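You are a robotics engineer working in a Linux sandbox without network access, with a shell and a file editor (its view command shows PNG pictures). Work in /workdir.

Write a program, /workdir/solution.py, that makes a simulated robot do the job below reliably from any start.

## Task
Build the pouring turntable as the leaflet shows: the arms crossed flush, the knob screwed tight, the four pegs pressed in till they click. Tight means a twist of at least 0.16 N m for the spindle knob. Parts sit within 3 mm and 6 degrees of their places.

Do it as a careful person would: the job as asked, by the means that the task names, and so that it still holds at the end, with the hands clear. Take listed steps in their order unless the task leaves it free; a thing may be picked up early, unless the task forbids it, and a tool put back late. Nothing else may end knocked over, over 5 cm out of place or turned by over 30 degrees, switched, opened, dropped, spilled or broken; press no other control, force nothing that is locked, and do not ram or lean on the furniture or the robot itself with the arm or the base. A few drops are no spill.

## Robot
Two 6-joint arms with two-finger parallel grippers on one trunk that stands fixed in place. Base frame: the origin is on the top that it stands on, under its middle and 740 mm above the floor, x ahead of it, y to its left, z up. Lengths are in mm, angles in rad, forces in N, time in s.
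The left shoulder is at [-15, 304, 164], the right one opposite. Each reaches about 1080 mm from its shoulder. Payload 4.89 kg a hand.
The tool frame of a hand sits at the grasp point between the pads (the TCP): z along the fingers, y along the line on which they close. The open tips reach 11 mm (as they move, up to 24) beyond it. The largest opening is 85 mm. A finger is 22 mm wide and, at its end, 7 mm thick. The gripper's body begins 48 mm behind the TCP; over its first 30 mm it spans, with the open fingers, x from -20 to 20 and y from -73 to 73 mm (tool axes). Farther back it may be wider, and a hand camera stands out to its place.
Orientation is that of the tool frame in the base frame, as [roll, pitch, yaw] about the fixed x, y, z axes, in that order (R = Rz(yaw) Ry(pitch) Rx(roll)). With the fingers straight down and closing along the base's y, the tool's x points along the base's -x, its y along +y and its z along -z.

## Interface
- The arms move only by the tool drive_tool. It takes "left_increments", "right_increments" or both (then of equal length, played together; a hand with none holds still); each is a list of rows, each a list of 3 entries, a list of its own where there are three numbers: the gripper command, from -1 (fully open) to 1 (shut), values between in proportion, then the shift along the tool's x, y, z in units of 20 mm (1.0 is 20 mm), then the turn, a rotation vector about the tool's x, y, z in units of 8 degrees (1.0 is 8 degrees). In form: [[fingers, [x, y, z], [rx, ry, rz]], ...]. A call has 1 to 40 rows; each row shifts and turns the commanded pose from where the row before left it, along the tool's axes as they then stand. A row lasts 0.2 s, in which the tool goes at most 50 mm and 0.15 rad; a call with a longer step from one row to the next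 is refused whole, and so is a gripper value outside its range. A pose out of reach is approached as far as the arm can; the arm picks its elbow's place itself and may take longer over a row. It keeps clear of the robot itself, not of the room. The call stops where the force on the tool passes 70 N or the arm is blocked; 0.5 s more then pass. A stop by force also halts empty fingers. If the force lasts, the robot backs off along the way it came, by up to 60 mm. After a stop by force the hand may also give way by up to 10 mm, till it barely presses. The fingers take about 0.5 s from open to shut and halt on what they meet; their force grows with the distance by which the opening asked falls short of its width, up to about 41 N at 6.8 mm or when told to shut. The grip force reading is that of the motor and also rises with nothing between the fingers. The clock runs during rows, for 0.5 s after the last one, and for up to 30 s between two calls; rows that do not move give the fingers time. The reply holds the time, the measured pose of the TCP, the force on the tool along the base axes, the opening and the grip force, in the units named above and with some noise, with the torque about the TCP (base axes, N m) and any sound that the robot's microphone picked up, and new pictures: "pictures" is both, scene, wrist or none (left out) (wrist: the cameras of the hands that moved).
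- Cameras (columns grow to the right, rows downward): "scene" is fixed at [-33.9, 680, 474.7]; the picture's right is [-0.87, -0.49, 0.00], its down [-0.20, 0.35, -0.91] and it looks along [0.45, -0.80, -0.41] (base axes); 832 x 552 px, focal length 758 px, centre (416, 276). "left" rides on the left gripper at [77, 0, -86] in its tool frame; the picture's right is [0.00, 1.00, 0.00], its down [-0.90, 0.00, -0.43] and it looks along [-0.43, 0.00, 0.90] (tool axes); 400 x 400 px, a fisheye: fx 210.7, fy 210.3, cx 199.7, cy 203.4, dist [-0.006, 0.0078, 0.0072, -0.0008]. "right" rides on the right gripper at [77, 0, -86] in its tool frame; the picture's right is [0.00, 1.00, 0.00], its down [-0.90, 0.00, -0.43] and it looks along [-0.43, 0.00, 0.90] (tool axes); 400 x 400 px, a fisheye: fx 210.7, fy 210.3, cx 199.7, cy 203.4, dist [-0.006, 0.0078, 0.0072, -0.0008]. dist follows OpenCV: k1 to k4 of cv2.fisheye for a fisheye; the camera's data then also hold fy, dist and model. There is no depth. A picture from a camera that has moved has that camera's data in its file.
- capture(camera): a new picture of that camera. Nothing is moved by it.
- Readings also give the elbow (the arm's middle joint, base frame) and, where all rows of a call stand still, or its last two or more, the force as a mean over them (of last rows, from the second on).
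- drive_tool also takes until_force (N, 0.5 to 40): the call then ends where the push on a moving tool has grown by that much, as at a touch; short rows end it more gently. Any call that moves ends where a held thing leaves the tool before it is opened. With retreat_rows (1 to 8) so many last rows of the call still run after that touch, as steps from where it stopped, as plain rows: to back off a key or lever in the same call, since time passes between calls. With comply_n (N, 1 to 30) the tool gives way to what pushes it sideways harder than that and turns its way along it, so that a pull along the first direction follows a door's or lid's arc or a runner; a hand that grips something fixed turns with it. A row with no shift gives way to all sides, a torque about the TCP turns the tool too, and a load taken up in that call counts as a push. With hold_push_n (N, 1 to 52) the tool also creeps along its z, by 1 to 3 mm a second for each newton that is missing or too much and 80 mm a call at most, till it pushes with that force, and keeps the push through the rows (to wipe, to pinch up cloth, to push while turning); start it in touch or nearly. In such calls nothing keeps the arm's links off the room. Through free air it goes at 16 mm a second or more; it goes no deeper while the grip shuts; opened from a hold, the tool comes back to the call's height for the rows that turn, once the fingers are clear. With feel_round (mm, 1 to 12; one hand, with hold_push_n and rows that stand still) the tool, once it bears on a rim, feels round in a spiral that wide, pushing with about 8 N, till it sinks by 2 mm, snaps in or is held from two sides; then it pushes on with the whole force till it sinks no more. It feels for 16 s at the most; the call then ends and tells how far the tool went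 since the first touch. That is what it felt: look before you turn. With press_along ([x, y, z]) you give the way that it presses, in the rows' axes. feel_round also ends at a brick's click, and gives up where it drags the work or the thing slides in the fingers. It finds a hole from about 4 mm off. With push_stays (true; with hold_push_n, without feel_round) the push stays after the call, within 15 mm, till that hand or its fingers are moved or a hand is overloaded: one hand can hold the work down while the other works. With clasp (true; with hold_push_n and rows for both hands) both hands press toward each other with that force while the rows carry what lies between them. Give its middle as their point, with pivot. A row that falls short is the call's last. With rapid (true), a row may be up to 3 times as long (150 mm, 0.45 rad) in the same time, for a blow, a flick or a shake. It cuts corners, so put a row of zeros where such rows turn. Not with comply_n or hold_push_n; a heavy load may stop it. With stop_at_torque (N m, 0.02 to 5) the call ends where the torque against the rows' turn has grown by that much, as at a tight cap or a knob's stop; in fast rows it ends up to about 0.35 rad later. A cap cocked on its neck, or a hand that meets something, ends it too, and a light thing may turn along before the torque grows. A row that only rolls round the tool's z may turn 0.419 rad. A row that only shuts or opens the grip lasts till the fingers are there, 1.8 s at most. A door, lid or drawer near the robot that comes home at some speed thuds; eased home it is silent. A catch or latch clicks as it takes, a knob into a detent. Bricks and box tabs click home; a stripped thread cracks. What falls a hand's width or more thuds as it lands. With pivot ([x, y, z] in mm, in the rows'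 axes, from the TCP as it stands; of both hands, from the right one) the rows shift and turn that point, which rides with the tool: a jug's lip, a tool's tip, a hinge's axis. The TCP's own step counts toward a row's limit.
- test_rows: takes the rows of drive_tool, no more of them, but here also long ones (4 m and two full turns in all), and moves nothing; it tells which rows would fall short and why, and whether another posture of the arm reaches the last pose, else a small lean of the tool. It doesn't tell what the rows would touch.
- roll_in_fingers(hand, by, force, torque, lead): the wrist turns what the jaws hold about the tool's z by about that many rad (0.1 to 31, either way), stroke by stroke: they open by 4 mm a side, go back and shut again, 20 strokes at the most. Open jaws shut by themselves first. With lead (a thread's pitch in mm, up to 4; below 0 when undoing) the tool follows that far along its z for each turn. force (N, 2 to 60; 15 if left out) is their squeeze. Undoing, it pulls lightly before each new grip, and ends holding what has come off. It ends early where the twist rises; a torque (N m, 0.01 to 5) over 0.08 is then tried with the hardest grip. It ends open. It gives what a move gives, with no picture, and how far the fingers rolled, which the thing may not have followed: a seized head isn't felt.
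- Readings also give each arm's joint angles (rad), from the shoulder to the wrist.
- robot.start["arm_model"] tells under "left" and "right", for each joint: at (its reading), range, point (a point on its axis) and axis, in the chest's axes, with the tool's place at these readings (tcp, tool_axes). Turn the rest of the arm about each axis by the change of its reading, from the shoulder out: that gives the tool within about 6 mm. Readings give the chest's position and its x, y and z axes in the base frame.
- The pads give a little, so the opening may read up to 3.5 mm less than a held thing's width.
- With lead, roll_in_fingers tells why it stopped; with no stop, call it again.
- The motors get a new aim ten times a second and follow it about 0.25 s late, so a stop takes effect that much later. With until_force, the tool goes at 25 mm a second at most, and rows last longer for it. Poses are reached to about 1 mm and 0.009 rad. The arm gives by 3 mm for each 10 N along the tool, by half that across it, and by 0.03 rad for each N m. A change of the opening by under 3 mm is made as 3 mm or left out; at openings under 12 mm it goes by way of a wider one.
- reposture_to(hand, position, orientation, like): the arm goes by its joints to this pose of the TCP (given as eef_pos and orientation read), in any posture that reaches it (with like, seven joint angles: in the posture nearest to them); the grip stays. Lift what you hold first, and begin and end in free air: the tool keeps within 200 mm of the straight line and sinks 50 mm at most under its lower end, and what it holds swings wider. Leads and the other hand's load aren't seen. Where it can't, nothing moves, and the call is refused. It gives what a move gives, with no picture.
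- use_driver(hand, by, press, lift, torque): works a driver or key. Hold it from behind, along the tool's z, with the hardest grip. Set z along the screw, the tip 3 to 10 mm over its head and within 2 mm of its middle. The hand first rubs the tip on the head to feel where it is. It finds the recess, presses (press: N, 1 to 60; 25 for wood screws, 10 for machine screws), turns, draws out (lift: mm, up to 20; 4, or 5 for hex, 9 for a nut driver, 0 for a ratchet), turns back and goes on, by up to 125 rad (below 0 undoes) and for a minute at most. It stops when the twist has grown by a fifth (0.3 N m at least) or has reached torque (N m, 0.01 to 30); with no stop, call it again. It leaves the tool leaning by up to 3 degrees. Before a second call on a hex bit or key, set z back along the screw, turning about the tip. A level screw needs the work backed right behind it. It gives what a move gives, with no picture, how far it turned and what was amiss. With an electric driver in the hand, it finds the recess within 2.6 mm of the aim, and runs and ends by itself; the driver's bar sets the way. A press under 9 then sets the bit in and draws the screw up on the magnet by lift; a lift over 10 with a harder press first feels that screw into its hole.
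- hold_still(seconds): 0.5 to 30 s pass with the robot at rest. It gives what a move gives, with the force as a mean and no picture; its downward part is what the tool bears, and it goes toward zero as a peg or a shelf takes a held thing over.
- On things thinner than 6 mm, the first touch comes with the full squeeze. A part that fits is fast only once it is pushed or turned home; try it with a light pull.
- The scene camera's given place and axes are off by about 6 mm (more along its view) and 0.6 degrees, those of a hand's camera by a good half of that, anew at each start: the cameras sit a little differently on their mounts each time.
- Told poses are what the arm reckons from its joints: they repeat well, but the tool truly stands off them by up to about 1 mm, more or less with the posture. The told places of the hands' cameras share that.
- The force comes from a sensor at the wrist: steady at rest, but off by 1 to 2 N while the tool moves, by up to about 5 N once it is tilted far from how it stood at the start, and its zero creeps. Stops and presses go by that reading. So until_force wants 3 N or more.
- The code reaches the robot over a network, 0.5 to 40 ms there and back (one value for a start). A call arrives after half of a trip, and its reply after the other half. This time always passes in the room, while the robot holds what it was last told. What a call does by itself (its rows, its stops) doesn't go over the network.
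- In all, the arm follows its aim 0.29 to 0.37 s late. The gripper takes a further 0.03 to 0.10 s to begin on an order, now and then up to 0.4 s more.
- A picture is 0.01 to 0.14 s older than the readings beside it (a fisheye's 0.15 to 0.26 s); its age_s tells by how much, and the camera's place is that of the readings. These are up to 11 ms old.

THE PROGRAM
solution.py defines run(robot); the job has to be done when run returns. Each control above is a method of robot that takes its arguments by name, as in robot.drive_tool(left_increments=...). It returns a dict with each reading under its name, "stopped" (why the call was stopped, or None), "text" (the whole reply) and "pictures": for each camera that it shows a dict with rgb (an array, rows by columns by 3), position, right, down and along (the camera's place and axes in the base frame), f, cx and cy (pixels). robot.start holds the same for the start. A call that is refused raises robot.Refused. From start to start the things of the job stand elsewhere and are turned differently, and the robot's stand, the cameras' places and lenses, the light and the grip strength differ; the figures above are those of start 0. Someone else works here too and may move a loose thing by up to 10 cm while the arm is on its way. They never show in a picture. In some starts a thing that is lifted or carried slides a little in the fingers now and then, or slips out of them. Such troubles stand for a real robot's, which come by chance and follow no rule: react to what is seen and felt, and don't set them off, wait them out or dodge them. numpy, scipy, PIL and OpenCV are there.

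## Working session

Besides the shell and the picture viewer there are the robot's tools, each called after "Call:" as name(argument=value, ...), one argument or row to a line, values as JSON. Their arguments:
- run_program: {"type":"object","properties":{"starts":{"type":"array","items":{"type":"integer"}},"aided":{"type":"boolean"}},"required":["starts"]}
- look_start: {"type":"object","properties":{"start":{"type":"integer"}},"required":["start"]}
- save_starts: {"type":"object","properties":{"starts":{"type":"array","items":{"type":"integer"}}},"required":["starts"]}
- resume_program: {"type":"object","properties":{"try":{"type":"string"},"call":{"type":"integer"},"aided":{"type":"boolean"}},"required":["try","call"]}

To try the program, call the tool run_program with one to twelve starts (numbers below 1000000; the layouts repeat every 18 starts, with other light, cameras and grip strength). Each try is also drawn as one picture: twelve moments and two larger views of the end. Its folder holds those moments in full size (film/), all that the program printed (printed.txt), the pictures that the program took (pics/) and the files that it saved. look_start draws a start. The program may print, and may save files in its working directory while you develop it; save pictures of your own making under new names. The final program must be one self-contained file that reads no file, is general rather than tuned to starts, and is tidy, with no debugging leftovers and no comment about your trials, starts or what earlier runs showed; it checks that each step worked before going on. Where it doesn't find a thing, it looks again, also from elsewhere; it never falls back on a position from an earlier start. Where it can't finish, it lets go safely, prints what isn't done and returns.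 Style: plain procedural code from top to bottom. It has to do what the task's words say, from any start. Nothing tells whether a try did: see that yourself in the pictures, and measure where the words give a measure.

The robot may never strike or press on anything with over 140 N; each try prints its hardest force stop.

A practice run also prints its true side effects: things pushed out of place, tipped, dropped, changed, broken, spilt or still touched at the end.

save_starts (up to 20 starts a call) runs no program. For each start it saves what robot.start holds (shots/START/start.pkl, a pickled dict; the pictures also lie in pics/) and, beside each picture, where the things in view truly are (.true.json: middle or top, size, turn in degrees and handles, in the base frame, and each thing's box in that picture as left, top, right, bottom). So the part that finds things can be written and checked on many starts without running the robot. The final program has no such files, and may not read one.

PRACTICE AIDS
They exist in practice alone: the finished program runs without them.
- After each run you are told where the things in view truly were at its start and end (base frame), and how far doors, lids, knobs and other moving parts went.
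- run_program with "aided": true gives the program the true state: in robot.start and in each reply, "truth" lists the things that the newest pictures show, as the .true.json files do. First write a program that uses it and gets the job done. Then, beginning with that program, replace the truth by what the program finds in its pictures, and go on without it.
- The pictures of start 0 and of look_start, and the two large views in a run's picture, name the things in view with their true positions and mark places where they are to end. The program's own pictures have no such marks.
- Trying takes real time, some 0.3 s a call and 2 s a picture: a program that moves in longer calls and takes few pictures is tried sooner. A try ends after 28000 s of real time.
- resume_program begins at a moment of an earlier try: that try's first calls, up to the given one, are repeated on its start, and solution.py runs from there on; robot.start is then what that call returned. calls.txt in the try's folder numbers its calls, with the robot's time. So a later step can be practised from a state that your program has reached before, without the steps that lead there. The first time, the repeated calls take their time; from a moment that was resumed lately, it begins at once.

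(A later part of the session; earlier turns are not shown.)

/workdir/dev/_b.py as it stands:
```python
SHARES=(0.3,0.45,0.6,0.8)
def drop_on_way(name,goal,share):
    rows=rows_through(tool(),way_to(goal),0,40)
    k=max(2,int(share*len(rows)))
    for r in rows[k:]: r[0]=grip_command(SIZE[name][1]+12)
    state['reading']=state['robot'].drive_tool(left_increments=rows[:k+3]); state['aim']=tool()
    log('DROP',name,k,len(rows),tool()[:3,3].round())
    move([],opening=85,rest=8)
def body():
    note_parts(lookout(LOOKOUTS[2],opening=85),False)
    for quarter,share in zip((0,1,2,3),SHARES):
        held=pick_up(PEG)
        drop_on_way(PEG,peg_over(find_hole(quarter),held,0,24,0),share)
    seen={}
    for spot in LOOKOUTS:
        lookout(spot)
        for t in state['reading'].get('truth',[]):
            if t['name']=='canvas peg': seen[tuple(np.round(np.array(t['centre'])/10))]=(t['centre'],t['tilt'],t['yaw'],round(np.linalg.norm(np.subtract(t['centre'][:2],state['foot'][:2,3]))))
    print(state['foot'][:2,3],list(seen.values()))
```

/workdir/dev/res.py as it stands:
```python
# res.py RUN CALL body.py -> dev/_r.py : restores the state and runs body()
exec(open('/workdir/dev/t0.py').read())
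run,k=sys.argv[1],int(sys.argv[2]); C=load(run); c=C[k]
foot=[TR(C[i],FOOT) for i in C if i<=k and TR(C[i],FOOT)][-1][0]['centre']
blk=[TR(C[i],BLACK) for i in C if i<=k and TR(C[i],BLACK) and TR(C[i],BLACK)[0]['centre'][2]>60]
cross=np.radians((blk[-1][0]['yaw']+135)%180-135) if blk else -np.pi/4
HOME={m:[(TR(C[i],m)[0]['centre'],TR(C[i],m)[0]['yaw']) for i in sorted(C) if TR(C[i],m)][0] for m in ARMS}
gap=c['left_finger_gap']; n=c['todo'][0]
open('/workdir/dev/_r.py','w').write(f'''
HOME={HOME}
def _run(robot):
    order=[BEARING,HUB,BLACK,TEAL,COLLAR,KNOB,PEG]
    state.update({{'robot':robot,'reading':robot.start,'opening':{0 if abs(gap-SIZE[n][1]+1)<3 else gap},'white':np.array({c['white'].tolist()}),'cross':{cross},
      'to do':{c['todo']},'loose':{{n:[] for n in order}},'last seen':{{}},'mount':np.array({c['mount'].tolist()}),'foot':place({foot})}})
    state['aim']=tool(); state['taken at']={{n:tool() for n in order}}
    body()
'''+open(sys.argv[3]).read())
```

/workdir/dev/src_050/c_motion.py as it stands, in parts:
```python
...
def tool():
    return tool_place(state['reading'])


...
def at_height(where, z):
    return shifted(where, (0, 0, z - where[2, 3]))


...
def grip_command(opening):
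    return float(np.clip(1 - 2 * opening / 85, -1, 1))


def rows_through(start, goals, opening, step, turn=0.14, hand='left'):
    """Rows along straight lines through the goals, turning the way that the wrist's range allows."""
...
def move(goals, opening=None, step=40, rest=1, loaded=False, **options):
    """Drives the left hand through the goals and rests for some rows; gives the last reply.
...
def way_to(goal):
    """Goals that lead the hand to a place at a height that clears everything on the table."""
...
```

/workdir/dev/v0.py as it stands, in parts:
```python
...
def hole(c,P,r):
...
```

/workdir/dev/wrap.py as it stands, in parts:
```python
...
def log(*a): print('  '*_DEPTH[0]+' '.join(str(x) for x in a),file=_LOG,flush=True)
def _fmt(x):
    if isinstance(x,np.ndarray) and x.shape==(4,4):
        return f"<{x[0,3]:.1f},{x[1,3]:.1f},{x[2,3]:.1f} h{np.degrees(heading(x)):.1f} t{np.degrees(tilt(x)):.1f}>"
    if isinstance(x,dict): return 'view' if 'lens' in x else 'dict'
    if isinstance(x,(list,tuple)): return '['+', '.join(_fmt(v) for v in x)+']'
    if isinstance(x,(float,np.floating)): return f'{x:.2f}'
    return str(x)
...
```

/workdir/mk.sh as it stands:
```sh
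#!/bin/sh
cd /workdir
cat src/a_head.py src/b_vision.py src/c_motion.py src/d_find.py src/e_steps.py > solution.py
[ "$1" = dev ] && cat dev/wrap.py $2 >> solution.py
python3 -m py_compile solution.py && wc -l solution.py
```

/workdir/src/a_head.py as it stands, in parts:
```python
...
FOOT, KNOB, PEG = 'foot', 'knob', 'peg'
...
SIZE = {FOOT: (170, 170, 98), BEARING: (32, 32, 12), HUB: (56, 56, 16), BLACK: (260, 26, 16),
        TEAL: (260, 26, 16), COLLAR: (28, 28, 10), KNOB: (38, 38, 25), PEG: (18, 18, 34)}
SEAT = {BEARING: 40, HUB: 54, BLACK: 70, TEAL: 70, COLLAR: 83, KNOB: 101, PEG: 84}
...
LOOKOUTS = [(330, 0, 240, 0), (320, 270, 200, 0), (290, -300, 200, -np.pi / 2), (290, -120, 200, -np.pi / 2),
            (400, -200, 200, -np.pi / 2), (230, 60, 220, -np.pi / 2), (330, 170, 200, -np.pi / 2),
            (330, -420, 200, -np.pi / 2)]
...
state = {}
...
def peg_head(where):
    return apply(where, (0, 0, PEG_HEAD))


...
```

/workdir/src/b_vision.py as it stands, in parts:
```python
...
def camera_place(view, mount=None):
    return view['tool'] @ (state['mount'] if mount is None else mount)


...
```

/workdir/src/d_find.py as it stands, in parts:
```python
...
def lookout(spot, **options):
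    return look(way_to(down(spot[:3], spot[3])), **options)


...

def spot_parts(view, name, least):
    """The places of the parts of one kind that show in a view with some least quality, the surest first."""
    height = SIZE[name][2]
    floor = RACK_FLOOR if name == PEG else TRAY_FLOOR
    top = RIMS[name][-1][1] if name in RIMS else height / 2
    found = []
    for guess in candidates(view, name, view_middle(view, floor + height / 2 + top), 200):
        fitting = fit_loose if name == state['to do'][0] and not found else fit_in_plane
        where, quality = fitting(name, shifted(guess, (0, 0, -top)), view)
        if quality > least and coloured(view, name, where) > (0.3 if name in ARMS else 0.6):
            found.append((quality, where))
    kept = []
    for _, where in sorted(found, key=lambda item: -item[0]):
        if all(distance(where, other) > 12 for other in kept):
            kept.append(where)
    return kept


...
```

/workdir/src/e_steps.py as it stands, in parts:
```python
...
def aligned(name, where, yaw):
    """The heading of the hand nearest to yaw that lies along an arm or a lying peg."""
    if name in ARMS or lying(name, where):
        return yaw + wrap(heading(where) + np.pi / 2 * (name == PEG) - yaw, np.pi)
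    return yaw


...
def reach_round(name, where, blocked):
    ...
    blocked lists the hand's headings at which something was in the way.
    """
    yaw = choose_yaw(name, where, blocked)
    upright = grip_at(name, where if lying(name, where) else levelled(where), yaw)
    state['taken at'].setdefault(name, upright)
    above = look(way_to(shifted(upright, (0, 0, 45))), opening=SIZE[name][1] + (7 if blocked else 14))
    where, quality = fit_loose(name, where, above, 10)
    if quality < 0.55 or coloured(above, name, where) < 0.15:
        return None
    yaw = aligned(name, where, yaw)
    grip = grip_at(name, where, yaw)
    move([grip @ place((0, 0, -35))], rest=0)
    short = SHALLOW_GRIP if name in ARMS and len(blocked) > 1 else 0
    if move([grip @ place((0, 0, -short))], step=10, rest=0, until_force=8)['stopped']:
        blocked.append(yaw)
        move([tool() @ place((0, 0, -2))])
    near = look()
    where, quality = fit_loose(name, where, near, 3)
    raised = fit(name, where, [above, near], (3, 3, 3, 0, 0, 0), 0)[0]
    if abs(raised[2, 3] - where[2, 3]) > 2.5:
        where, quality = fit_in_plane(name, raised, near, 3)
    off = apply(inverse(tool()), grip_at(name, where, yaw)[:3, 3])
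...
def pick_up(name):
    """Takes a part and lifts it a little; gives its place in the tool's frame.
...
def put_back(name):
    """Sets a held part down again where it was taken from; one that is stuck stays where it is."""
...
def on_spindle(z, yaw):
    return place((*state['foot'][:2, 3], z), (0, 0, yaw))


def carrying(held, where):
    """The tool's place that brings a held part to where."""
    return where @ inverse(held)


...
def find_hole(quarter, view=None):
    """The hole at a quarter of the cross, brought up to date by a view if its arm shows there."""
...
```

```bash
cd /workdir && grep -v "^ *fit \|spot_parts" runs/052_start1034/log.txt | cut -c1-230 | head -230
```

```text
>> fit_part [peg]
  >> set_peg [2]
    >> pick_up [peg]
        #1 drive [6, 'wrist'] t457 [289.8, -302.2, 200.8] y-89.8 F[-0.4, 0.3, -0.3] gap85.1
      == find_part [peg] -> <335.0,-105.8,24.0 h0.0 t0.0>
      >> reach_round [peg, <335.0,-105.8,24.0 h0.0 t0.0>, []]
          >> turn_cross [-0.10]
            #2 drive [10] t460 [287.9, -36.5, 122.3] y-45.2 F[-0.3, 0.4, -0.4] gap40.0
            #3 drive [4, 6] t462 [287.2, -37.0, 91.8] y-44.7 F[0.2, 0.4, 0.0] gap40.0
            #4 drive [2] t463 [287.2, -37.0, 91.8] y-44.7 F[0.1, 0.8, 0.1] gap28.8
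            #5 drive [15] t467 [308.7, 6.4, 91.4] y-5.7 F[-0.7, 0.5, -0.2] gap28.8
            #6 drive [3] t468 [308.7, 6.4, 91.4] y-5.7 F[-0.8, 0.3, -0.4] gap40.0
            #7 drive [4] t470 [308.2, 7.0, 150.6] y-5.7 F[0.2, 0.6, -0.7] gap40.0
          << turn_cross  -> None
          #8 test_rows every row is in reach
        == choose_yaw [peg, <335.0,-105.8,24.0 h0.0 t0.0>, []] -> 1.99
        #9 drive [20, 'wrist'] t474 [334.9, -106.2, 91.6] y114.1 F[-0.6, 0.5, -0.1] gap32.0
        #10 drive [1] t476 [337.0, -102.4, 75.5] y114.1 F[-0.5, 0.6, -0.4] gap32.0
        #11 drive [4, 8] t478 [336.8, -101.6, 40.2] y114.6 F[-0.3, 0.7, -0.2] gap32.0
        #12 drive [2, 'wrist'] t479 [336.8, -101.6, 40.3] y114.6 F[-0.4, 0.7, -0.2] gap32.0
             truth peg [337.0, -102.0, 17.0] yaw 158.0 tilt 0 in tool [ 0.6 -0.1 23.3]
      << reach_round  -> <336.8,-101.9,17.2 h0.0 t0.4>
      #13 drive [4, 'wrist'] t480 [336.8, -101.6, 40.4] y114.6 F[-0.3, 0.6, 0.4] gap17.6
           truth peg [337.0, -102.0, 17.0] yaw 158.0 tilt 0 in tool [ 0.6 -0.1 23.4]
      #14 drive [3] t482 [336.8, -101.9, 59.8] y114.6 F[-0.4, 0.6, -0.7] gap17.6
    << pick_up  -> <0.4,-0.1,23.2 h-180.0 t179.3>
      #15 test_rows every row is in reach
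    == choose_twist [<126.6,24.1,78.0 h174.3 t0.0>, <0.4,-0.1,23.2 h-180.0 t179.3>] -> <0.0,0.0,0.0 h0.0 t0.0>
    #16 drive [40] t490 [132.3, 21.6, 169.6] y-178.0 F[-0.1, 0.1, -0.4] gap17.6
    #17 drive [4, 'wrist'] t492 [126.6, 25.3, 142.0] y174.2 F[-0.3, 0.0, 0.1] gap17.6
         truth peg [127.0, 25.0, 119.0] yaw -142.0 tilt 0 in tool [ 0.6  0.1 23. ]
    == see_held [peg, view, <0.4,-0.1,23.2 h-180.0 t179.3>] -> [<0.3,0.1,23.2 h-180.0 t179.3>, True]
    == see_foot [view] -> True
    == see_arm [black arm, view, 3.04] -> <238.3,13.6,69.9 h173.4 t0.4>
    >> enter_hole [<126.9,26.5,78.0 h173.4 t0.0>, <0.3,0.1,23.2 h-180.0 t179.3>]
      #18 drive [5] t494 [134.0, 25.3, 123.2] y173.6 F[-0.3, 0.9, 0.5] gap17.6
      #19 drive [4] t495 [134.6, 26.5, 112.1] y173.6 F[-0.6, 0.8, 1.2] gap17.6
      #20 drive [3] t496 [136.1, 25.8, 110.8] y173.6 F[1.2, 0.5, 2.1] gap17.6
      #21 drive [3] t498 [136.1, 25.8, 110.8] y173.6 F[1.2, 0.6, 1.9] gap17.6
      #22 drive [3] t499 [136.5, 26.2, 111.1] y173.6 F[-2.5, 1.1, 1.5] gap17.6
      #23 drive [3] t500 [136.5, 26.2, 111.1] y173.6 F[-2.4, 1.0, 1.5] gap17.6
      #24 drive [3] t501 [136.6, 26.2, 111.0] y173.6 F[-7.5, 1.8, 2.2] gap17.6
      #25 drive [8] t503 [125.4, 27.1, 110.5] y173.5 F[-5.2, 1.3, 2.8] gap17.6
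      #26 drive [5, 4] t505 [125.3, 27.4, 106.2] y173.5 F[-1.6, 1.0, 2.3] gap17.6 stopped in row 5 
      #27 drive [2] t506 [125.3, 27.7, 106.1] y173.4 F[-4.3, 0.8, 3.4] gap17.6
    << enter_hole  -> True
    >> press_home []
      #28 drive [3] t507 [125.1, 27.2, 105.2] y173.4 F[-4.8, 1.1, 5.2] gap17.6
      #29 drive [3] t508 [125.1, 27.1, 104.5] y173.4 F[-5.4, 1.2, 7.9] gap17.6
      #30 drive [3] t510 [125.2, 26.8, 103.0] y173.4 F[-5.9, 1.5, 9.6] gap17.6
      #31 drive [3] t511 [125.2, 26.4, 102.1] y173.4 F[-6.2, 1.2, 11.1] gap17.6
      #32 drive [3] t512 [125.2, 26.4, 98.8] y173.4 F[-4.4, 0.7, 8.6] gap17.6 heard: snap
    << press_home  -> True
    #33 drive [7] t514 [125.6, 27.3, 111.4] y173.5 F[0.1, 0.2, -2.0] gap17.6
    #34 drive [3] t516 [125.7, 27.4, 112.5] y173.5 F[-0.4, 0.3, -0.6] gap32.3
    #35 drive [2] t516 [126.0, 27.6, 149.8] y173.5 F[-0.3, 0.6, -0.6] gap32.3
  << set_peg  -> True
<< fit_part  -> True
>> fit_part [peg]
  >> set_peg [1]
    >> pick_up [peg]
      == find_part [peg] -> <249.1,-93.9,24.0 h0.0 t0.0>
      >> reach_round [peg, <249.1,-93.9,24.0 h0.0 t0.0>, []]
          >> turn_cross [-0.68]
            #36 drive [27] t522 [307.6, 4.6, 121.7] y-6.8 F[-0.3, 0.6, -0.4] gap40.3
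            #37 drive [4, 6] t524 [307.6, 5.3, 91.8] y-6.8 F[-0.3, 0.8, -0.4] gap40.3
            #38 drive [2] t526 [307.6, 5.3, 91.8] y-6.8 F[-0.3, 0.6, -0.2] gap29.4
            #39 drive [15] t529 [293.2, -31.2, 92.4] y-39.1 F[-0.4, 0.8, 0.0] gap29.4
            #40 drive [3] t531 [293.3, -31.2, 92.4] y-39.1 F[-0.3, 0.9, -0.1] gap40.3
            #41 drive [4] t532 [292.8, -30.6, 149.9] y-39.1 F[-0.5, 0.8, -0.5] gap40.3
          << turn_cross  -> None
          #42 test_rows every row is in reach
        == choose_yaw [peg, <249.1,-93.9,24.0 h0.0 t0.0>, []] -> 1.67
        #43 drive [22, 'wrist'] t537 [249.1, -94.6, 92.4] y95.7 F[-0.2, 0.5, -0.3] gap32.3
        #44 drive [1] t538 [248.9, -93.5, 81.8] y95.7 F[0.1, 0.1, 0.0] gap32.3
        #45 drive [4, 8] t540 [249.4, -93.2, 46.6] y95.7 F[-0.3, 0.3, 0.3] gap32.3
        #46 drive [2, 'wrist'] t541 [249.4, -93.2, 46.7] y95.7 F[-0.3, 0.3, 0.2] gap32.3
             truth peg [249.0, -90.0, 17.0] yaw 32.0 tilt 0 in tool [-3.4  0.2 29.7]
        #47 drive [3] t543 [249.1, -92.4, 91.5] y95.7 F[-0.4, 0.4, -0.7] gap32.3
      << reach_round  -> None
      == find_part [peg] -> <248.8,-91.1,18.6 h0.0 t0.7>
      >> reach_round [peg, <248.8,-91.1,18.6 h0.0 t0.7>, []]
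          #48 test_rows every row is in reach
        == choose_yaw [peg, <248.8,-91.1,18.6 h0.0 t0.7>, []] -> 1.67
        #49 drive [3, 'wrist'] t544 [248.7, -91.8, 86.9] y96.2 F[-0.4, 0.3, 0.2] gap32.3
             truth peg [249.0, -90.0, 17.0] yaw 32.0 tilt 0 in tool [-1.5 -0.2 69.9]
        #50 drive [1] t545 [248.8, -90.9, 76.4] y95.7 F[-0.4, 0.4, 0.4] gap32.3
        #51 drive [4, 8] t547 [248.4, -90.4, 42.3] y95.7 F[-0.4, 0.3, 0.2] gap32.3
        #52 drive [2, 'wrist'] t548 [248.4, -90.6, 42.4] y95.7 F[-0.6, 0.3, 0.2] gap32.3
             truth peg [249.0, -90.0, 17.0] yaw 32.0 tilt 0 in tool [-0.7 -0.7 25.4]
      << reach_round  -> <248.4,-91.4,18.6 h0.0 t0.7>
      #53 drive [4, 'wrist'] t550 [248.3, -90.7, 42.6] y95.7 F[-0.7, 0.7, 2.6] gap17.6
           truth peg [249.0, -90.0, 17.0] yaw 31.0 tilt 0 in tool [-0.8 -0.6 25.6]
      #54 drive [3] t551 [248.6, -90.6, 62.2] y95.7 F[-0.6, 0.5, -0.7] gap17.6
    << pick_up  -> <0.6,-0.0,24.0 h-180.0 t179.0>
      #55 test_rows every row is in reach
    == choose_twist [<308.9,100.2,78.0 h50.9 t0.0>, <0.6,-0.0,24.0 h-180.0 t179.0>] -> <0.0,0.0,0.0 h0.0 t0.0>
    #56 drive [12, 'wrist'] t554 [310.0, 101.4, 143.2] y50.8 F[-0.3, 0.5, -0.1] gap17.6
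         truth peg [310.0, 101.0, 118.0] yaw -13.0 tilt 1 in tool [-0.1 -0.2 25.2]
    == see_held [peg, view, <0.6,-0.0,24.0 h-180.0 t179.0>] -> [<0.8,0.1,24.0 h180.0 t179.0>, True]
    == see_foot [view] -> True
    == see_arm [teal arm, view, 0.89] -> <238.3,12.6,69.9 h55.2 t0.4>
    >> enter_hole [<302.3,104.6,78.0 h55.2 t0.0>, <0.8,0.1,24.0 h180.0 t179.0>]
      #57 drive [5] t556 [298.8, 98.9, 123.3] y55.1 F[-0.4, 0.4, -0.5] gap17.6
      #58 drive [4] t557 [298.6, 99.7, 113.7] y55.1 F[-0.9, 0.2, 1.1] gap17.6
      #59 drive [3] t558 [297.7, 98.5, 112.3] y55.1 F[-0.8, 0.4, 2.3] gap17.6
      #60 drive [3] t560 [297.0, 97.7, 112.3] y55.1 F[-2.6, -1.9, 1.8] gap17.6
      #61 drive [3] t561 [296.8, 97.5, 112.5] y55.1 F[-0.9, 0.2, 1.4] gap17.6
      #62 drive [3] t562 [296.4, 97.4, 112.0] y55.1 F[1.0, 2.4, 1.4] gap17.6
      #63 drive [3] t563 [296.3, 97.0, 112.3] y55.1 F[1.4, 3.3, 1.2] gap17.6
      #64 drive [3] t564 [296.1, 97.1, 112.5] y55.1 F[2.1, 4.0, 0.8] gap17.6
      #65 drive [8] t567 [302.9, 106.2, 111.8] y55.0 F[1.7, 4.1, 2.9] gap17.6
      #66 drive [5, 4] t568 [303.4, 106.1, 108.6] y55.0 F[0.2, 0.9, 2.6] gap17.6 stopped in row 5 
      #67 drive [2] t569 [303.3, 106.3, 108.7] y55.1 F[2.0, 3.1, 2.4] gap17.6
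    << enter_hole  -> True
    >> press_home []
      #68 drive [3] t570 [303.3, 106.2, 107.2] y55.1 F[1.9, 3.1, 5.0] gap17.6
      #69 drive [3] t572 [303.5, 106.1, 106.3] y55.1 F[1.9, 3.6, 7.7] gap17.6
      #70 drive [3] t573 [303.6, 105.6, 105.2] y55.1 F[1.2, 3.4, 10.0] gap17.6
      #71 drive [3] t574 [304.4, 105.1, 103.8] y55.1 F[1.0, 3.7, 12.0] gap17.6
      #72 drive [3] t575 [303.5, 105.8, 101.1] y55.1 F[1.7, 3.6, 8.6] gap17.6 heard: snap
    << press_home  -> True
    #73 drive [7] t577 [302.6, 106.4, 112.9] y55.0 F[-0.2, 1.3, -1.9] gap17.6
    #74 drive [3] t579 [302.5, 106.5, 114.0] y55.0 F[-0.3, 0.6, -1.0] gap32.3
    #75 drive [2] t580 [302.2, 106.0, 149.6] y55.0 F[-0.2, 0.6, -0.8] gap32.3
  << set_peg  -> True
<< fit_part  -> True
>> fit_part [peg]
  >> set_peg [0]
    >> pick_up [peg]
      == find_part [peg] -> <356.6,-273.9,24.0 h0.0 t0.0>
      >> reach_round [peg, <356.6,-273.9,24.0 h0.0 t0.0>, []]
          #76 test_rows every row is in reach
        == choose_yaw [peg, <356.6,-273.9,24.0 h0.0 t0.0>, []] -> -1.57
        #77 drive [24, 'wrist'] t585 [358.9, -273.5, 89.8] y-89.5 F[-0.5, 0.4, 0.2] gap32.3
             truth peg [357.0, -274.0, 24.0] yaw 104.0 tilt 0 in tool [-0.7 -1.9 65.8]
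        #78 drive [1] t586 [356.8, -274.2, 81.5] y-90.0 F[-0.4, 0.3, -0.2] gap32.3
        #79 drive [4, 8] t588 [356.8, -274.4, 47.2] y-90.0 F[0.0, 0.5, 0.1] gap32.3
        #80 drive [2, 'wrist'] t589 [356.9, -274.5, 47.3] y-90.0 F[0.0, 0.5, 0.2] gap32.3
             truth peg [357.0, -274.0, 24.0] yaw 104.0 tilt 0 in tool [ 0.4  0.1 23.3]
      << reach_round  -> <356.8,-274.0,24.0 h0.0 t0.0>
      #81 drive [4, 'wrist'] t591 [356.8, -274.5, 47.4] y-90.0 F[-0.4, 0.6, 0.3] gap17.6
           truth peg [357.0, -274.0, 24.0] yaw 104.0 tilt 0 in tool [ 0.4  0.2 23.4]
      #82 drive [3] t592 [357.0, -274.5, 67.4] y-90.0 F[-0.7, 0.4, -0.6] gap17.6
    << pick_up  -> <0.4,-0.0,23.4 h-180.0 t179.8>
      #83 test_rows every row is in reach
    == choose_twist [<330.6,-51.4,78.0 h-34.8 t0.0>, <0.4,-0.0,23.4 h-180.0 t179.8>] -> <0.0,0.0,0.0 h0.0 t0.0>
    #84 drive [13, 'wrist'] t595 [331.5, -50.9, 142.1] y-35.2 F[-0.8, 0.7, 0.0] gap17.6
         truth peg [331.0, -50.0, 119.0] yaw 159.0 tilt 0 in tool [ 0.8  0.6 23.1]
    == see_held [peg, view, <0.4,-0.0,23.4 h-180.0 t179.8>] -> [<0.6,0.0,23.4 h180.0 t179.8>, True]
    == see_foot [view] -> True
    == see_arm [black arm, view, -0.61] -> <238.0,12.4,69.7 h-33.9 t0.5>
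    >> enter_hole [<330.9,-50.1,78.0 h-33.9 t0.0>, <0.6,0.0,23.4 h180.0 t179.8>]
      #85 drive [5] t597 [325.3, -46.2, 123.5] y-33.7 F[-0.6, 0.3, -0.7] gap17.6
      #86 drive [4] t598 [325.8, -47.2, 112.5] y-33.7 F[-0.7, 0.5, 0.6] gap17.6
      #87 drive [3] t600 [324.0, -46.1, 110.6] y-34.2 F[-2.3, 1.8, 0.4] gap17.6
      #88 drive [3] t601 [323.9, -46.0, 110.9] y-34.2 F[-1.1, 1.2, -0.2] gap17.6
      #89 drive [3] t602 [323.9, -45.4, 111.0] y-34.2 F[-0.1, 0.1, 0.3] gap17.6
      #90 drive [3] t603 [323.6, -45.4, 110.9] y-34.3 F[0.8, -0.2, 0.4] gap17.6
      #91 drive [3] t605 [323.2, -45.2, 111.2] y-34.2 F[3.3, -1.9, 0.1] gap17.6
      #92 drive [8] t607 [332.7, -51.8, 110.5] y-34.1 F[2.8, -1.8, 1.6] gap17.6
      #93 drive [5, 4] t608 [333.1, -51.6, 109.0] y-34.1 F[0.0, 0.0, 1.6] gap17.6 stopped in row 3 
      #94 drive [2] t609 [333.2, -51.5, 109.0] y-34.1 F[-0.4, 0.3, 1.4] gap17.6
    << enter_hole  -> False
    #95 drive [6] t611 [332.2, -51.3, 138.7] y-34.1 F[-0.6, 0.2, -0.6] gap17.6
      #96 test_rows every row is in reach
    == choose_twist [<331.0,-50.2,78.0 h-33.9 t0.0>, <0.6,0.0,23.4 h180.0 t179.8>] -> <0.0,0.0,0.0 h0.0 t0.0>
    #97 drive [3, 'wrist'] t612 [331.6, -50.1, 142.5] y-33.6 F[-0.4, 0.4, -0.9] gap17.6
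         truth peg [331.0, -50.0, 119.0] yaw 160.0 tilt 1 in tool [ 0.5 -0.2 23.5]
    == see_held [peg, view, <0.6,0.0,23.4 h180.0 t179.8>] -> [<0.6,-0.1,23.4 h180.0 t179.8>, True]
    == see_foot [view] -> True
    == see_arm [black arm, view, -0.59] -> <237.9,12.9,69.7 h-34.3 t0.6>
    >> enter_hole [<330.5,-50.3,78.0 h-34.3 t0.0>, <0.6,-0.1,23.4 h180.0 t179.8>]
      #98 drive [5] t614 [324.6, -46.5, 123.4] y-34.7 F[-0.3, 0.4, -0.6] gap17.6
      #99 drive [4] t615 [326.2, -46.6, 112.5] y-34.2 F[-0.8, 0.5, 0.4] gap17.6
      #100 drive [3] t616 [324.5, -45.9, 111.0] y-34.2 F[-2.5, 1.0, 0.8] gap17.6
      #101 drive [3] t618 [324.4, -45.8, 111.3] y-34.2 F[-1.4, 0.4, 0.1] gap17.6
      #102 drive [3] t619 [323.6, -45.4, 111.1] y-34.2 F[1.9, -1.2, 0.7] gap17.6
      #103 drive [3] t620 [323.6, -45.4, 111.0] y-34.2 F[1.7, -1.2, 0.5] gap17.6
      #104 drive [3] t621 [323.3, -45.3, 111.5] y-34.2 F[2.7, -2.0, 0.1] gap17.6
      #105 drive [8] t624 [332.9, -51.7, 110.2] y-34.1 F[2.4, -1.5, 2.3] gap17.6
      #106 drive [5, 4] t625 [333.0, -51.4, 108.1] y-34.1 F[1.3, -0.5, 1.0] gap17.6 stopped in row 4 
      #107 drive [2] t626 [333.0, -51.4, 108.1] y-34.1 F[1.2, -0.7, 1.0] gap17.6
    << enter_hole  -> True
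    >> press_home []
      #108 drive [3] t627 [332.8, -51.7, 107.2] y-34.1 F[3.5, -1.8, 2.2] gap17.6
      #109 drive [3] t628 [333.1, -51.6, 105.4] y-34.1 F[1.4, -0.7, 5.0] gap17.6
      #110 drive [3] t630 [333.0, -51.8, 104.2] y-34.1 F[1.0, -0.8, 7.0] gap17.6
      #111 drive [3] t631 [333.3, -51.3, 103.0] y-34.1 F[0.9, -1.0, 9.4] gap17.6
      #112 drive [3] t632 [333.1, -51.6, 101.8] y-34.1 F[0.4, 0.2, 11.5] gap17.6
      #113 drive [3] t633 [332.5, -51.6, 98.6] y-34.1 F[1.1, -1.0, 8.4] gap17.6 heard: snap
    << press_home  -> True
    #114 drive [7] t635 [332.4, -51.4, 111.3] y-34.1 F[-0.4, 0.5, -1.8] gap17.6
    #115 drive [3] t637 [332.5, -51.3, 111.2] y-34.1 F[-0.2, 0.4, -0.4] gap32.3
    #116 drive [3] t638 [332.3, -51.6, 150.8] y-34.1 F[-0.8, 0.6, -0.2] gap32.3
  << set_peg  -> True
<< fit_part  -> True
>> fit_part [peg]
  >> set_peg [-1]
    >> pick_up [peg]
        #117 drive [10, 'wrist'] t641 [289.5, -300.7, 199.2] y-90.1 F[-0.5, 1.1, -0.2] gap84.8
      == find_part [peg] -> <158.9,-78.7,27.3 h8.0 t90.5>
      >> reach_round [peg, <158.9,-78.7,27.3 h8.0 t90.5>, []]
          >> turn_cross [-1.50]
            #118 drive [10] t644 [295.8, -25.2, 122.6] y-34.2 F[-0.6, 0.5, -0.1] gap39.7
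            #119 drive [4, 6] t646 [295.6, -27.6, 91.9] y-34.2 F[-0.7, 0.8, -0.4] gap39.7
            #120 drive [2] t647 [295.6, -27.6, 91.9] y-34.2 F[-0.6, 0.5, -0.4] gap28.8
            #121 drive [15] t651 [243.4, -57.5, 92.5] y-85.7 F[-0.5, 0.6, -0.3] gap28.8
            #122 drive [3] t652 [243.4, -57.5, 92.5] y-85.7 F[-0.4, 0.7, -0.6] gap39.7
            #123 drive [3] t653 [243.2, -57.0, 149.7] y-85.7 F[-0.6, 0.2, -0.7] gap39.7
          << turn_cross  -> None
          #124 test_rows every row is in reach
        == choose_yaw [peg, <158.9,-78.7,27.3 h8.0 t90.5>, []] -> 1.71
        #125 drive [29, 'wrist'] t660 [159.6, -83.6, 89.3] y98.0 F[-0.8, 0.6, -0.2] gap31.7
        #126 drive [35] t668 [155.1, -78.3, 62.1] y-176.5 F[-0.7, 0.3, 0.0] gap31.7
        #127 drive [4, 8] t670 [155.1, -78.7, 28.0] y-176.4 F[0.1, 0.2, -0.1] gap31.7
        #128 drive [2, 'wrist'] t671 [155.1, -78.7, 28.1] y-176.4 F[-0.2, 0.4, -0.2] gap31.7
             truth peg [160.0, -78.0, 9.0] yaw 92.0 tilt 90 in tool [ 4.9 -0.4 19.1]
      << reach_round  -> <152.0,-78.2,10.7 h93.5 t91.7>
      #129 drive [4, 'wrist'] t673 [155.1, -78.7, 28.0] y-176.4 F[-0.2, 0.3, 0.1] gap17.6
           truth peg [160.0, -78.0, 9.0] yaw 94.0 tilt 90 in tool [ 4.9 -0.4 19. ]
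      >> stand_up [view, <152.0,-78.2,10.7 h93.5 t91.7>]
        #130 drive [29, 15] t680 [154.2, -78.6, 170.3] y-176.4 F[-0.7, 0.6, -0.6] gap17.6
        #131 drive [18] t684 [359.1, 366.1, 40.9] y-90.1 F[-0.8, 0.7, -0.5] gap17.6
        #132 drive [4, 4] t686 [359.6, 366.0, 31.5] y-90.1 F[-0.5, 0.6, 0.5] gap17.6 stopped in row 4 
        #133 drive [3] t687 [359.6, 366.0, 31.5] y-90.1 F[-0.2, 0.6, 0.2] gap32.3
        #134 drive [7] t689 [359.5, 365.9, 150.2] y-90.1 F[-0.4, 0.7, -0.5] gap32.3
        #135 drive [30] t696 [358.9, 356.0, 56.7] y90.2 F[-0.7, 0.3, 0.6] gap45.1
        #136 drive [6, 6] t698 [359.4, 355.9, 30.5] y90.1 F[-0.9, 0.2, 0.2] gap45.1
        #137 drive [5] t700 [359.5, 355.8, 30.7] y90.1 F[-1.0, 0.4, 1.0] gap17.6
```

View /workdir/runs/052_start1034/film.png

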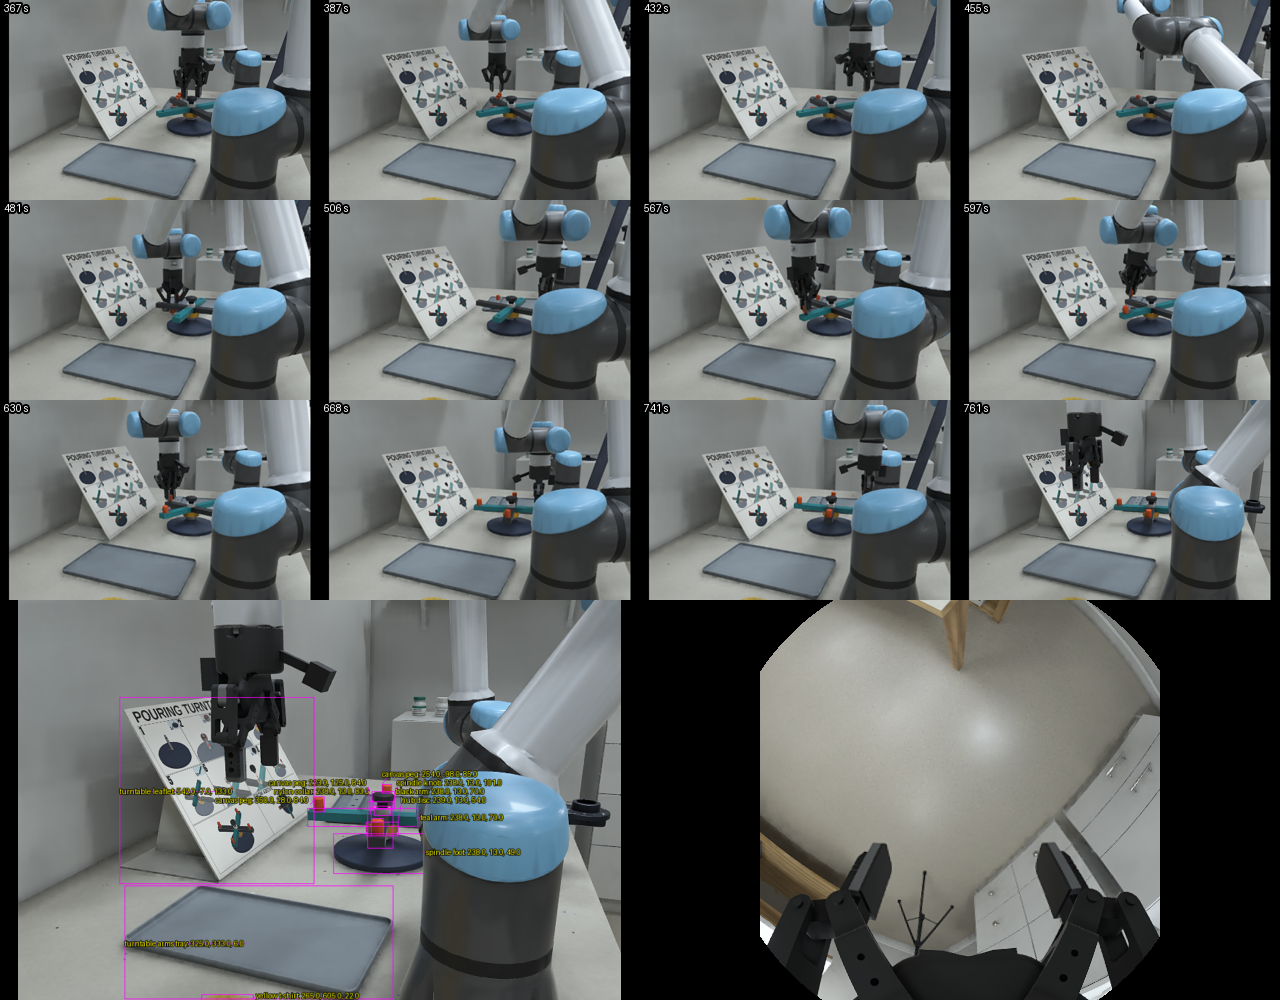

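```bash
cd /workdir && grep -v "spot_parts" runs/052_start1034/log.txt | cut -c1-230 | sed -n '/#117 drive/,/enter_hole/p'; ls runs/052_start1034/pics | tail -12
```

```text
        #117 drive [10, 'wrist'] t641 [289.5, -300.7, 199.2] y-90.1 F[-0.5, 1.1, -0.2] gap84.8
             fit fit_in_plane peg [<164.1,-92.2,24.0 h0.0 t0.0>, 0.44] col 1.00
             fit loose peg [<158.9,-78.7,27.3 h8.0 t90.5>, 0.83] col 0.94
      == find_part [peg] -> <158.9,-78.7,27.3 h8.0 t90.5>
      >> reach_round [peg, <158.9,-78.7,27.3 h8.0 t90.5>, []]
          >> turn_cross [-1.50]
            #118 drive [10] t644 [295.8, -25.2, 122.6] y-34.2 F[-0.6, 0.5, -0.1] gap39.7
            #119 drive [4, 6] t646 [295.6, -27.6, 91.9] y-34.2 F[-0.7, 0.8, -0.4] gap39.7
            #120 drive [2] t647 [295.6, -27.6, 91.9] y-34.2 F[-0.6, 0.5, -0.4] gap28.8
            #121 drive [15] t651 [243.4, -57.5, 92.5] y-85.7 F[-0.5, 0.6, -0.3] gap28.8
            #122 drive [3] t652 [243.4, -57.5, 92.5] y-85.7 F[-0.4, 0.7, -0.6] gap39.7
            #123 drive [3] t653 [243.2, -57.0, 149.7] y-85.7 F[-0.6, 0.2, -0.7] gap39.7
          << turn_cross  -> None
          #124 test_rows every row is in reach
        == choose_yaw [peg, <158.9,-78.7,27.3 h8.0 t90.5>, []] -> 1.71
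        #125 drive [29, 'wrist'] t660 [159.6, -83.6, 89.3] y98.0 F[-0.8, 0.6, -0.2] gap31.7
           fit fit_in_plane peg [<154.3,-87.9,27.3 h8.0 t90.5>, 0.50] col 0.87
           fit fit_loose peg [<158.0,-95.8,35.7 h6.6 t10.8>, 0.68] col 0.85
           fit fit_lying peg [<149.3,-79.0,10.7 h93.5 t91.7>, 0.84] col 1.00
           fit loose peg [<149.3,-79.0,10.7 h93.5 t91.7>, 0.84] col 1.00
        #126 drive [35] t668 [155.1, -78.3, 62.1] y-176.5 F[-0.7, 0.3, 0.0] gap31.7
        #127 drive [4, 8] t670 [155.1, -78.7, 28.0] y-176.4 F[0.1, 0.2, -0.1] gap31.7
        #128 drive [2, 'wrist'] t671 [155.1, -78.7, 28.1] y-176.4 F[-0.2, 0.4, -0.2] gap31.7
             truth peg [160.0, -78.0, 9.0] yaw 92.0 tilt 90 in tool [ 4.9 -0.4 19.1]
           fit fit_in_plane peg [<152.0,-78.2,10.7 h93.5 t91.7>, 0.79] col 1.00
           fit fit_loose peg [<152.1,-78.1,10.3 h94.2 t82.1>, 0.86] col 1.00
           fit fit_lying peg [<151.5,-78.1,9.8 h92.4 t87.9>, 0.88] col 1.00
           fit loose peg [<152.0,-78.2,10.7 h93.5 t91.7>, 0.79] col 1.00
      << reach_round  -> <152.0,-78.2,10.7 h93.5 t91.7>
      #129 drive [4, 'wrist'] t673 [155.1, -78.7, 28.0] y-176.4 F[-0.2, 0.3, 0.1] gap17.6
           truth peg [160.0, -78.0, 9.0] yaw 94.0 tilt 90 in tool [ 4.9 -0.4 19. ]
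      >> stand_up [view, <152.0,-78.2,10.7 h93.5 t91.7>]
        #130 drive [29, 15] t680 [154.2, -78.6, 170.3] y-176.4 F[-0.7, 0.6, -0.6] gap17.6
        #131 drive [18] t684 [359.1, 366.1, 40.9] y-90.1 F[-0.8, 0.7, -0.5] gap17.6
        #132 drive [4, 4] t686 [359.6, 366.0, 31.5] y-90.1 F[-0.5, 0.6, 0.5] gap17.6 stopped in row 4 
        #133 drive [3] t687 [359.6, 366.0, 31.5] y-90.1 F[-0.2, 0.6, 0.2] gap32.3
        #134 drive [7] t689 [359.5, 365.9, 150.2] y-90.1 F[-0.4, 0.7, -0.5] gap32.3
        #135 drive [30] t696 [358.9, 356.0, 56.7] y90.2 F[-0.7, 0.3, 0.6] gap45.1
        #136 drive [6, 6] t698 [359.4, 355.9, 30.5] y90.1 F[-0.9, 0.2, 0.2] gap45.1
        #137 drive [5] t700 [359.5, 355.8, 30.7] y90.1 F[-1.0, 0.4, 1.0] gap17.6
        #138 drive [19] t704 [358.7, 384.9, 42.6] y90.1 F[-0.8, 0.5, -2.0] gap17.6
        #139 drive [9, 3] t706 [358.6, 384.8, 36.2] y90.0 F[-1.1, 0.4, -1.6] gap17.6 stopped in row 9 
        #140 drive [4] t708 [358.6, 384.7, 36.2] y90.0 F[-1.1, 0.4, -2.4] gap45.4
        #141 drive [12] t711 [359.7, 366.5, 170.7] y89.9 F[-0.5, 0.4, -0.6] gap45.4
      << stand_up  -> None
      == find_part [peg] -> <359.0,366.3,21.0 h0.0 t0.0>
      >> reach_round [peg, <359.0,366.3,21.0 h0.0 t0.0>, []]
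          #142 test_rows every row is in reach
        == choose_yaw [peg, <359.0,366.3,21.0 h0.0 t0.0>, []] -> -1.57
        #143 drive [28, 'wrist'] t717 [359.1, 366.5, 89.0] y-90.0 F[-0.3, 0.8, -0.4] gap32.3
             truth peg [359.0, 367.0, 21.0] yaw 171.0 tilt 0 in tool [ 0.5 -0.1 68. ]
           fit fit_in_plane peg [<358.9,367.1,21.0 h0.0 t0.0>, 1.00] col 1.00
           fit loose peg [<358.9,367.1,21.0 h0.0 t0.0>, 1.00] col 1.00
        #144 drive [1] t718 [358.9, 367.5, 79.3] y-90.0 F[-0.5, 0.5, 0.0] gap32.3
        #145 drive [4, 8] t720 [359.3, 366.9, 44.0] y-90.0 F[-0.7, 0.5, 0.2] gap32.3
        #146 drive [2, 'wrist'] t721 [359.3, 366.9, 44.1] y-90.0 F[-0.6, 0.6, 0.1] gap32.3
             truth peg [359.0, 367.0, 21.0] yaw 171.0 tilt 0 in tool [ 0.1 -0.3 23.1]
           fit fit_in_plane peg [<358.8,367.0,21.0 h0.0 t0.0>, 1.00] col 1.00
           fit loose peg [<358.8,367.0,21.0 h0.0 t0.0>, 1.00] col 1.00
      << reach_round  -> <358.8,367.0,21.0 h0.0 t0.0>
      #147 drive [4, 'wrist'] t723 [359.3, 366.9, 44.3] y-90.0 F[-0.6, 1.0, 0.6] gap17.6
           truth peg [359.0, 367.0, 21.0] yaw 171.0 tilt 1 in tool [ 0.1 -0.3 23.3]
         fit fit_in_plane peg [<359.3,367.0,21.0 h0.0 t0.0>, 0.92] col 1.00
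         fit fit_in_plane peg [<359.3,367.0,21.0 h0.0 t0.0>, 0.92] col 1.00
      #148 drive [3] t724 [359.0, 366.6, 63.6] y-90.0 F[-0.7, 0.3, -0.7] gap17.6
    << pick_up  -> <0.1,-0.0,23.3 h180.0 t180.0>
      #149 test_rows every row is in reach
    == choose_twist [<126.1,4.4,78.0 h-175.7 t0.0>, <0.1,-0.0,23.3 h180.0 t180.0>] -> <0.0,0.0,0.0 h0.0 t0.0>
    #150 drive [17, 'wrist'] t728 [125.2, 5.4, 142.0] y-175.7 F[-0.4, 0.2, -0.5] gap17.6
         truth peg [125.0, 5.0, 119.0] yaw 85.0 tilt 1 in tool [-0.3  0.5 23. ]
         fit see_held peg [<125.7,5.6,119.5 h-175.7 t0.4>, 0.92] col 1.00
         fit see_held peg [<125.2,5.6,118.7 h-175.7 t0.4>, 0.92] col 1.00
    == see_held [peg, view, <0.1,-0.0,23.3 h180.0 t180.0>] -> [<-0.0,-0.1,23.3 h-180.0 t180.0>, True]
    == see_foot [view] -> True
         fit see_arm teal arm [<237.8,13.6,69.9 h-172.2 t0.0>, 0.88] col 0.71
    == see_arm [teal arm, view, -3.07] -> <237.8,13.6,69.9 h-172.2 t0.0>
    >> enter_hole [<126.9,-1.6,78.0 h-172.2 t0.0>, <-0.0,-0.1,23.3 h-180.0 t180.0>]
320_left.json
320_left.png
335_left.json
335_left.png
338_left.json
338_left.png
339_left.json
339_left.png
342_left.json
342_left.png
363_left.json
363_left.png
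```

```bash
cd /workdir && python3 - <<'E'
p='src/e_steps.py'; s=open(p).read()
s=s.replace("""        return None
    yaw = aligned(name, where, yaw)
    grip = grip_at""","""        return None
    if abs(aligned(name, where, yaw) - yaw) > 0.3:
        state['loose'][name].insert(0, where)
        return None
    yaw = aligned(name, where, yaw)
    grip = grip_at""")
open(p,'w').write(s)
E
cat > dev/b9.py <<'E'
def body():
    state['to do'][:]=[PEG]
    for spot in LOOKOUTS:
        view=lookout(spot,opening=85)
        print(spot[:2],[_fmt(w) for w in spot_parts(view,PEG,0.48)])
E
python3 dev/res.py 046_start1034 102 dev/b9.py && ./mk.sh dev dev/_r.py; tail -2 runs/052_start1034/calls.txt
```

```text
1339 solution.py
317 757.4 s drive_tool
318 761.3 s drive_tool
```

Call:
resume_program(
  try="052_start1034",
  call=318,
  aided=true,
)

```text
start 1034: the program ran to its end; ended at 788 s after 8 calls; force stops 0; side effects: none; picture: runs/053_start1034/film.png
truly, at the start (base frame, mm): spindle foot middle [239.0, 12.0, 49.0], turned 144.0 degrees; ball bearing middle [200.0, -208.0, 10.0], turned 95.0 degrees; hub disc middle [214.0, -307.0, 12.0], turned 95.0 degrees; nylon collar middle [274.0, -201.0, 9.0], turned 95.0 degrees; black arm middle [327.0, 368.0, 12.0], turned 177.0 degrees; teal arm middle [323.0, 298.0, 12.0], turned 177.0 degrees; spindle knob middle [294.0, -300.0, 17.0], turned 95.0 degrees; canvas peg middle [347.0, -174.0, 24.0], turned 95.0 degrees; canvas peg middle [352.0, -224.0, 24.0], turned 95.0 degrees; canvas peg middle [357.0, -274.0, 24.0], turned 95.0 degrees; canvas peg middle [361.0, -324.0, 24.0], turned 95.0 degrees; turntable leaflet middle [542.0, -7.0, 133.0], turned -92.0 degrees; turntable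 parts tray middle [280.0, -256.0, 9.0], turned -85.0 degrees
truly, at the end (base frame, mm): spindle foot middle [238.0, 13.0, 49.0], turned 144.0 degrees; hub disc middle [238.0, 13.0, 54.0], turned 103.0 degrees; nylon collar middle [238.0, 13.0, 83.0], turned 60.0 degrees; black arm middle [238.0, 13.0, 70.0], turned 97.0 degrees; teal arm middle [238.0, 13.0, 70.0], turned -172.0 degrees; spindle knob middle [238.0, 13.0, 101.0], turned 148.0 degrees; canvas peg middle [224.0, 125.0, 84.0], turned 142.0 degrees; canvas peg middle [252.0, -99.0, 85.0], turned 111.0 degrees; canvas peg middle [349.0, 28.0, 84.0], turned -56.0 degrees; turntable parts tray middle [280.0, -256.0, 9.0], turned -85.0 degrees
(330, 0) ['<112.7,-2.4,50.5 h-4.0 t24.1>', '<97.8,-1.8,24.0 h0.0 t0.0>']
(320, 270) ['<210.8,69.6,25.1 h79.4 t90.9>']
(290, -300) []
(290, -120) ['<243.2,-110.0,59.1 h-1.7 t21.3>']
(400, -200) ['<200.0,-89.1,31.5 h4.9 t38.5>']
(230, 60) ['<104.5,-29.7,34.3 h-0.8 t10.9>', '<223.1,124.5,24.0 h0.0 t0.0>']
(330, 170) ['<192.8,92.9,24.0 h0.0 t0.0>']
(330, -420) []
left ['peg'] clock 788.0 calls 8 pics 8
```

```bash
cd /workdir && python3 - <<'E'
p='src/d_find.py'; s=open(p).read()
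s=s.replace('''def spot_parts(view, name, least):''','''def behind_set_peg(view, where):
    """Whether the line of sight to a place passes through a peg that already stands in its hole."""
    eye = camera_place(view)[:3, 3]
    ray = (where[:3, 3] - eye) / np.linalg.norm(where[:3, 3] - eye)
    pegs = [at_height(find_hole(quarter), SEAT[PEG]) for quarter in range(len(state['to do']) - 1, 3)]
    return any(np.linalg.norm(np.cross(ray, peg_head(peg) - eye)) < 20 for peg in pegs)


def spot_parts(view, name, least):''')
s=s.replace('''        fitting = fit_loose if''','''        if behind_set_peg(view, guess):
            continue
        fitting = fit_loose if''')
open(p,'w').write(s)
E
cat > dev/b9.py <<'E'
def body():
    state['to do'][:]=[PEG]
    state['cross']=np.radians(-82)
    for spot in LOOKOUTS:
        view=lookout(spot,opening=85)
        print(spot[:2],[_fmt(w) for w in spot_parts(view,PEG,0.48)])
E
python3 dev/res.py 046_start1034 102 dev/b9.py && ./mk.sh dev dev/_r.py
```

```text
1350 solution.py
```

Call:
resume_program(
  try="052_start1034",
  call=318,
  aided=true,
)

```text
start 1034: the program ran to its end; ended at 787 s after 8 calls; force stops 0; side effects: none; picture: runs/054_start1034/film.png
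truly, at the start (base frame, mm): spindle foot middle [239.0, 12.0, 49.0], turned 144.0 degrees; ball bearing middle [200.0, -208.0, 10.0], turned 95.0 degrees; hub disc middle [214.0, -307.0, 12.0], turned 95.0 degrees; nylon collar middle [274.0, -201.0, 9.0], turned 95.0 degrees; black arm middle [327.0, 368.0, 12.0], turned 177.0 degrees; teal arm middle [323.0, 298.0, 12.0], turned 177.0 degrees; spindle knob middle [294.0, -300.0, 17.0], turned 95.0 degrees; canvas peg middle [347.0, -174.0, 24.0], turned 95.0 degrees; canvas peg middle [352.0, -224.0, 24.0], turned 95.0 degrees; canvas peg middle [357.0, -274.0, 24.0], turned 95.0 degrees; canvas peg middle [361.0, -324.0, 24.0], turned 95.0 degrees; turntable leaflet middle [542.0, -7.0, 133.0], turned -92.0 degrees; turntable parts tray middle [280.0, -256.0, 9.0], turned -85.0 degrees
truly, at the end (base frame, mm): spindle foot middle [238.0, 13.0, 49.0], turned 144.0 degrees; hub disc middle [238.0, 13.0, 54.0], turned 103.0 degrees; nylon collar middle [238.0, 13.0, 83.0], turned 60.0 degrees; black arm middle [238.0, 13.0, 70.0], turned 97.0 degrees; teal arm middle [238.0, 13.0, 70.0], turned -172.0 degrees; spindle knob middle [238.0, 13.0, 101.0], turned 148.0 degrees; canvas peg middle [224.0, 125.0, 84.0], turned 142.0 degrees; canvas peg middle [252.0, -99.0, 85.0], turned 111.0 degrees; canvas peg middle [349.0, 28.0, 84.0], turned -56.0 degrees; turntable parts tray middle [280.0, -256.0, 9.0], turned -85.0 degrees
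(330, 0) ['<103.4,-2.1,32.5 h0.4 t26.1>']
(320, 270) []
(290, -300) []
(290, -120) ['<90.7,8.4,33.1 h6.4 t38.3>']
(400, -200) []
(230, 60) ['<98.5,-35.1,24.0 h0.0 t0.0>']
(330, 170) []
(330, -420) []
left ['peg'] clock 787.0 calls 8 pics 8
```

```bash
cd /workdir && cat > dev/b10.py <<'E'
def drop_on_way(name,goal,share):
    rows=rows_through(tool(),way_to(goal),0,40)
    k=max(2,int(share*len(rows)))
    for r in rows[k:]: r[0]=grip_command(SIZE[name][1]+12)
    state['reading']=state['robot'].drive_tool(left_increments=rows[:k+3]); state['aim']=tool()
    log('DROP',name,k,len(rows),tool()[:3,3].round())
    move([],opening=85,rest=8)
def body():
    state['to do'][:]=[KNOB]+[PEG]*4
    state['taken at'].pop(KNOB)
    for share in SHARES:
        held=pick_up(KNOB)
        put_back(KNOB); held=pick_up(KNOB)
        drop_on_way(KNOB,carrying(held,on_spindle(135,-np.pi/4)),share)
        for spot in LOOKOUTS[3:]+LOOKOUTS:
            lookout(spot)
            t=[t for t in state['reading'].get('truth',[]) if t['name']=='spindle knob']
            if t: break
        print(share,t and (t[0]['centre'],t[0]['tilt'],t[0]['yaw']))
        if not t or t[0]['tilt']>20: break
E
(echo "SHARES=(0.3,0.5,0.4,0.6)"; cat dev/b10.py) > dev/_b.py; python3 dev/res.py 046_start1034 85 dev/_b.py && ./mk.sh dev dev/_r.py
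```

```text
1365 solution.py
```

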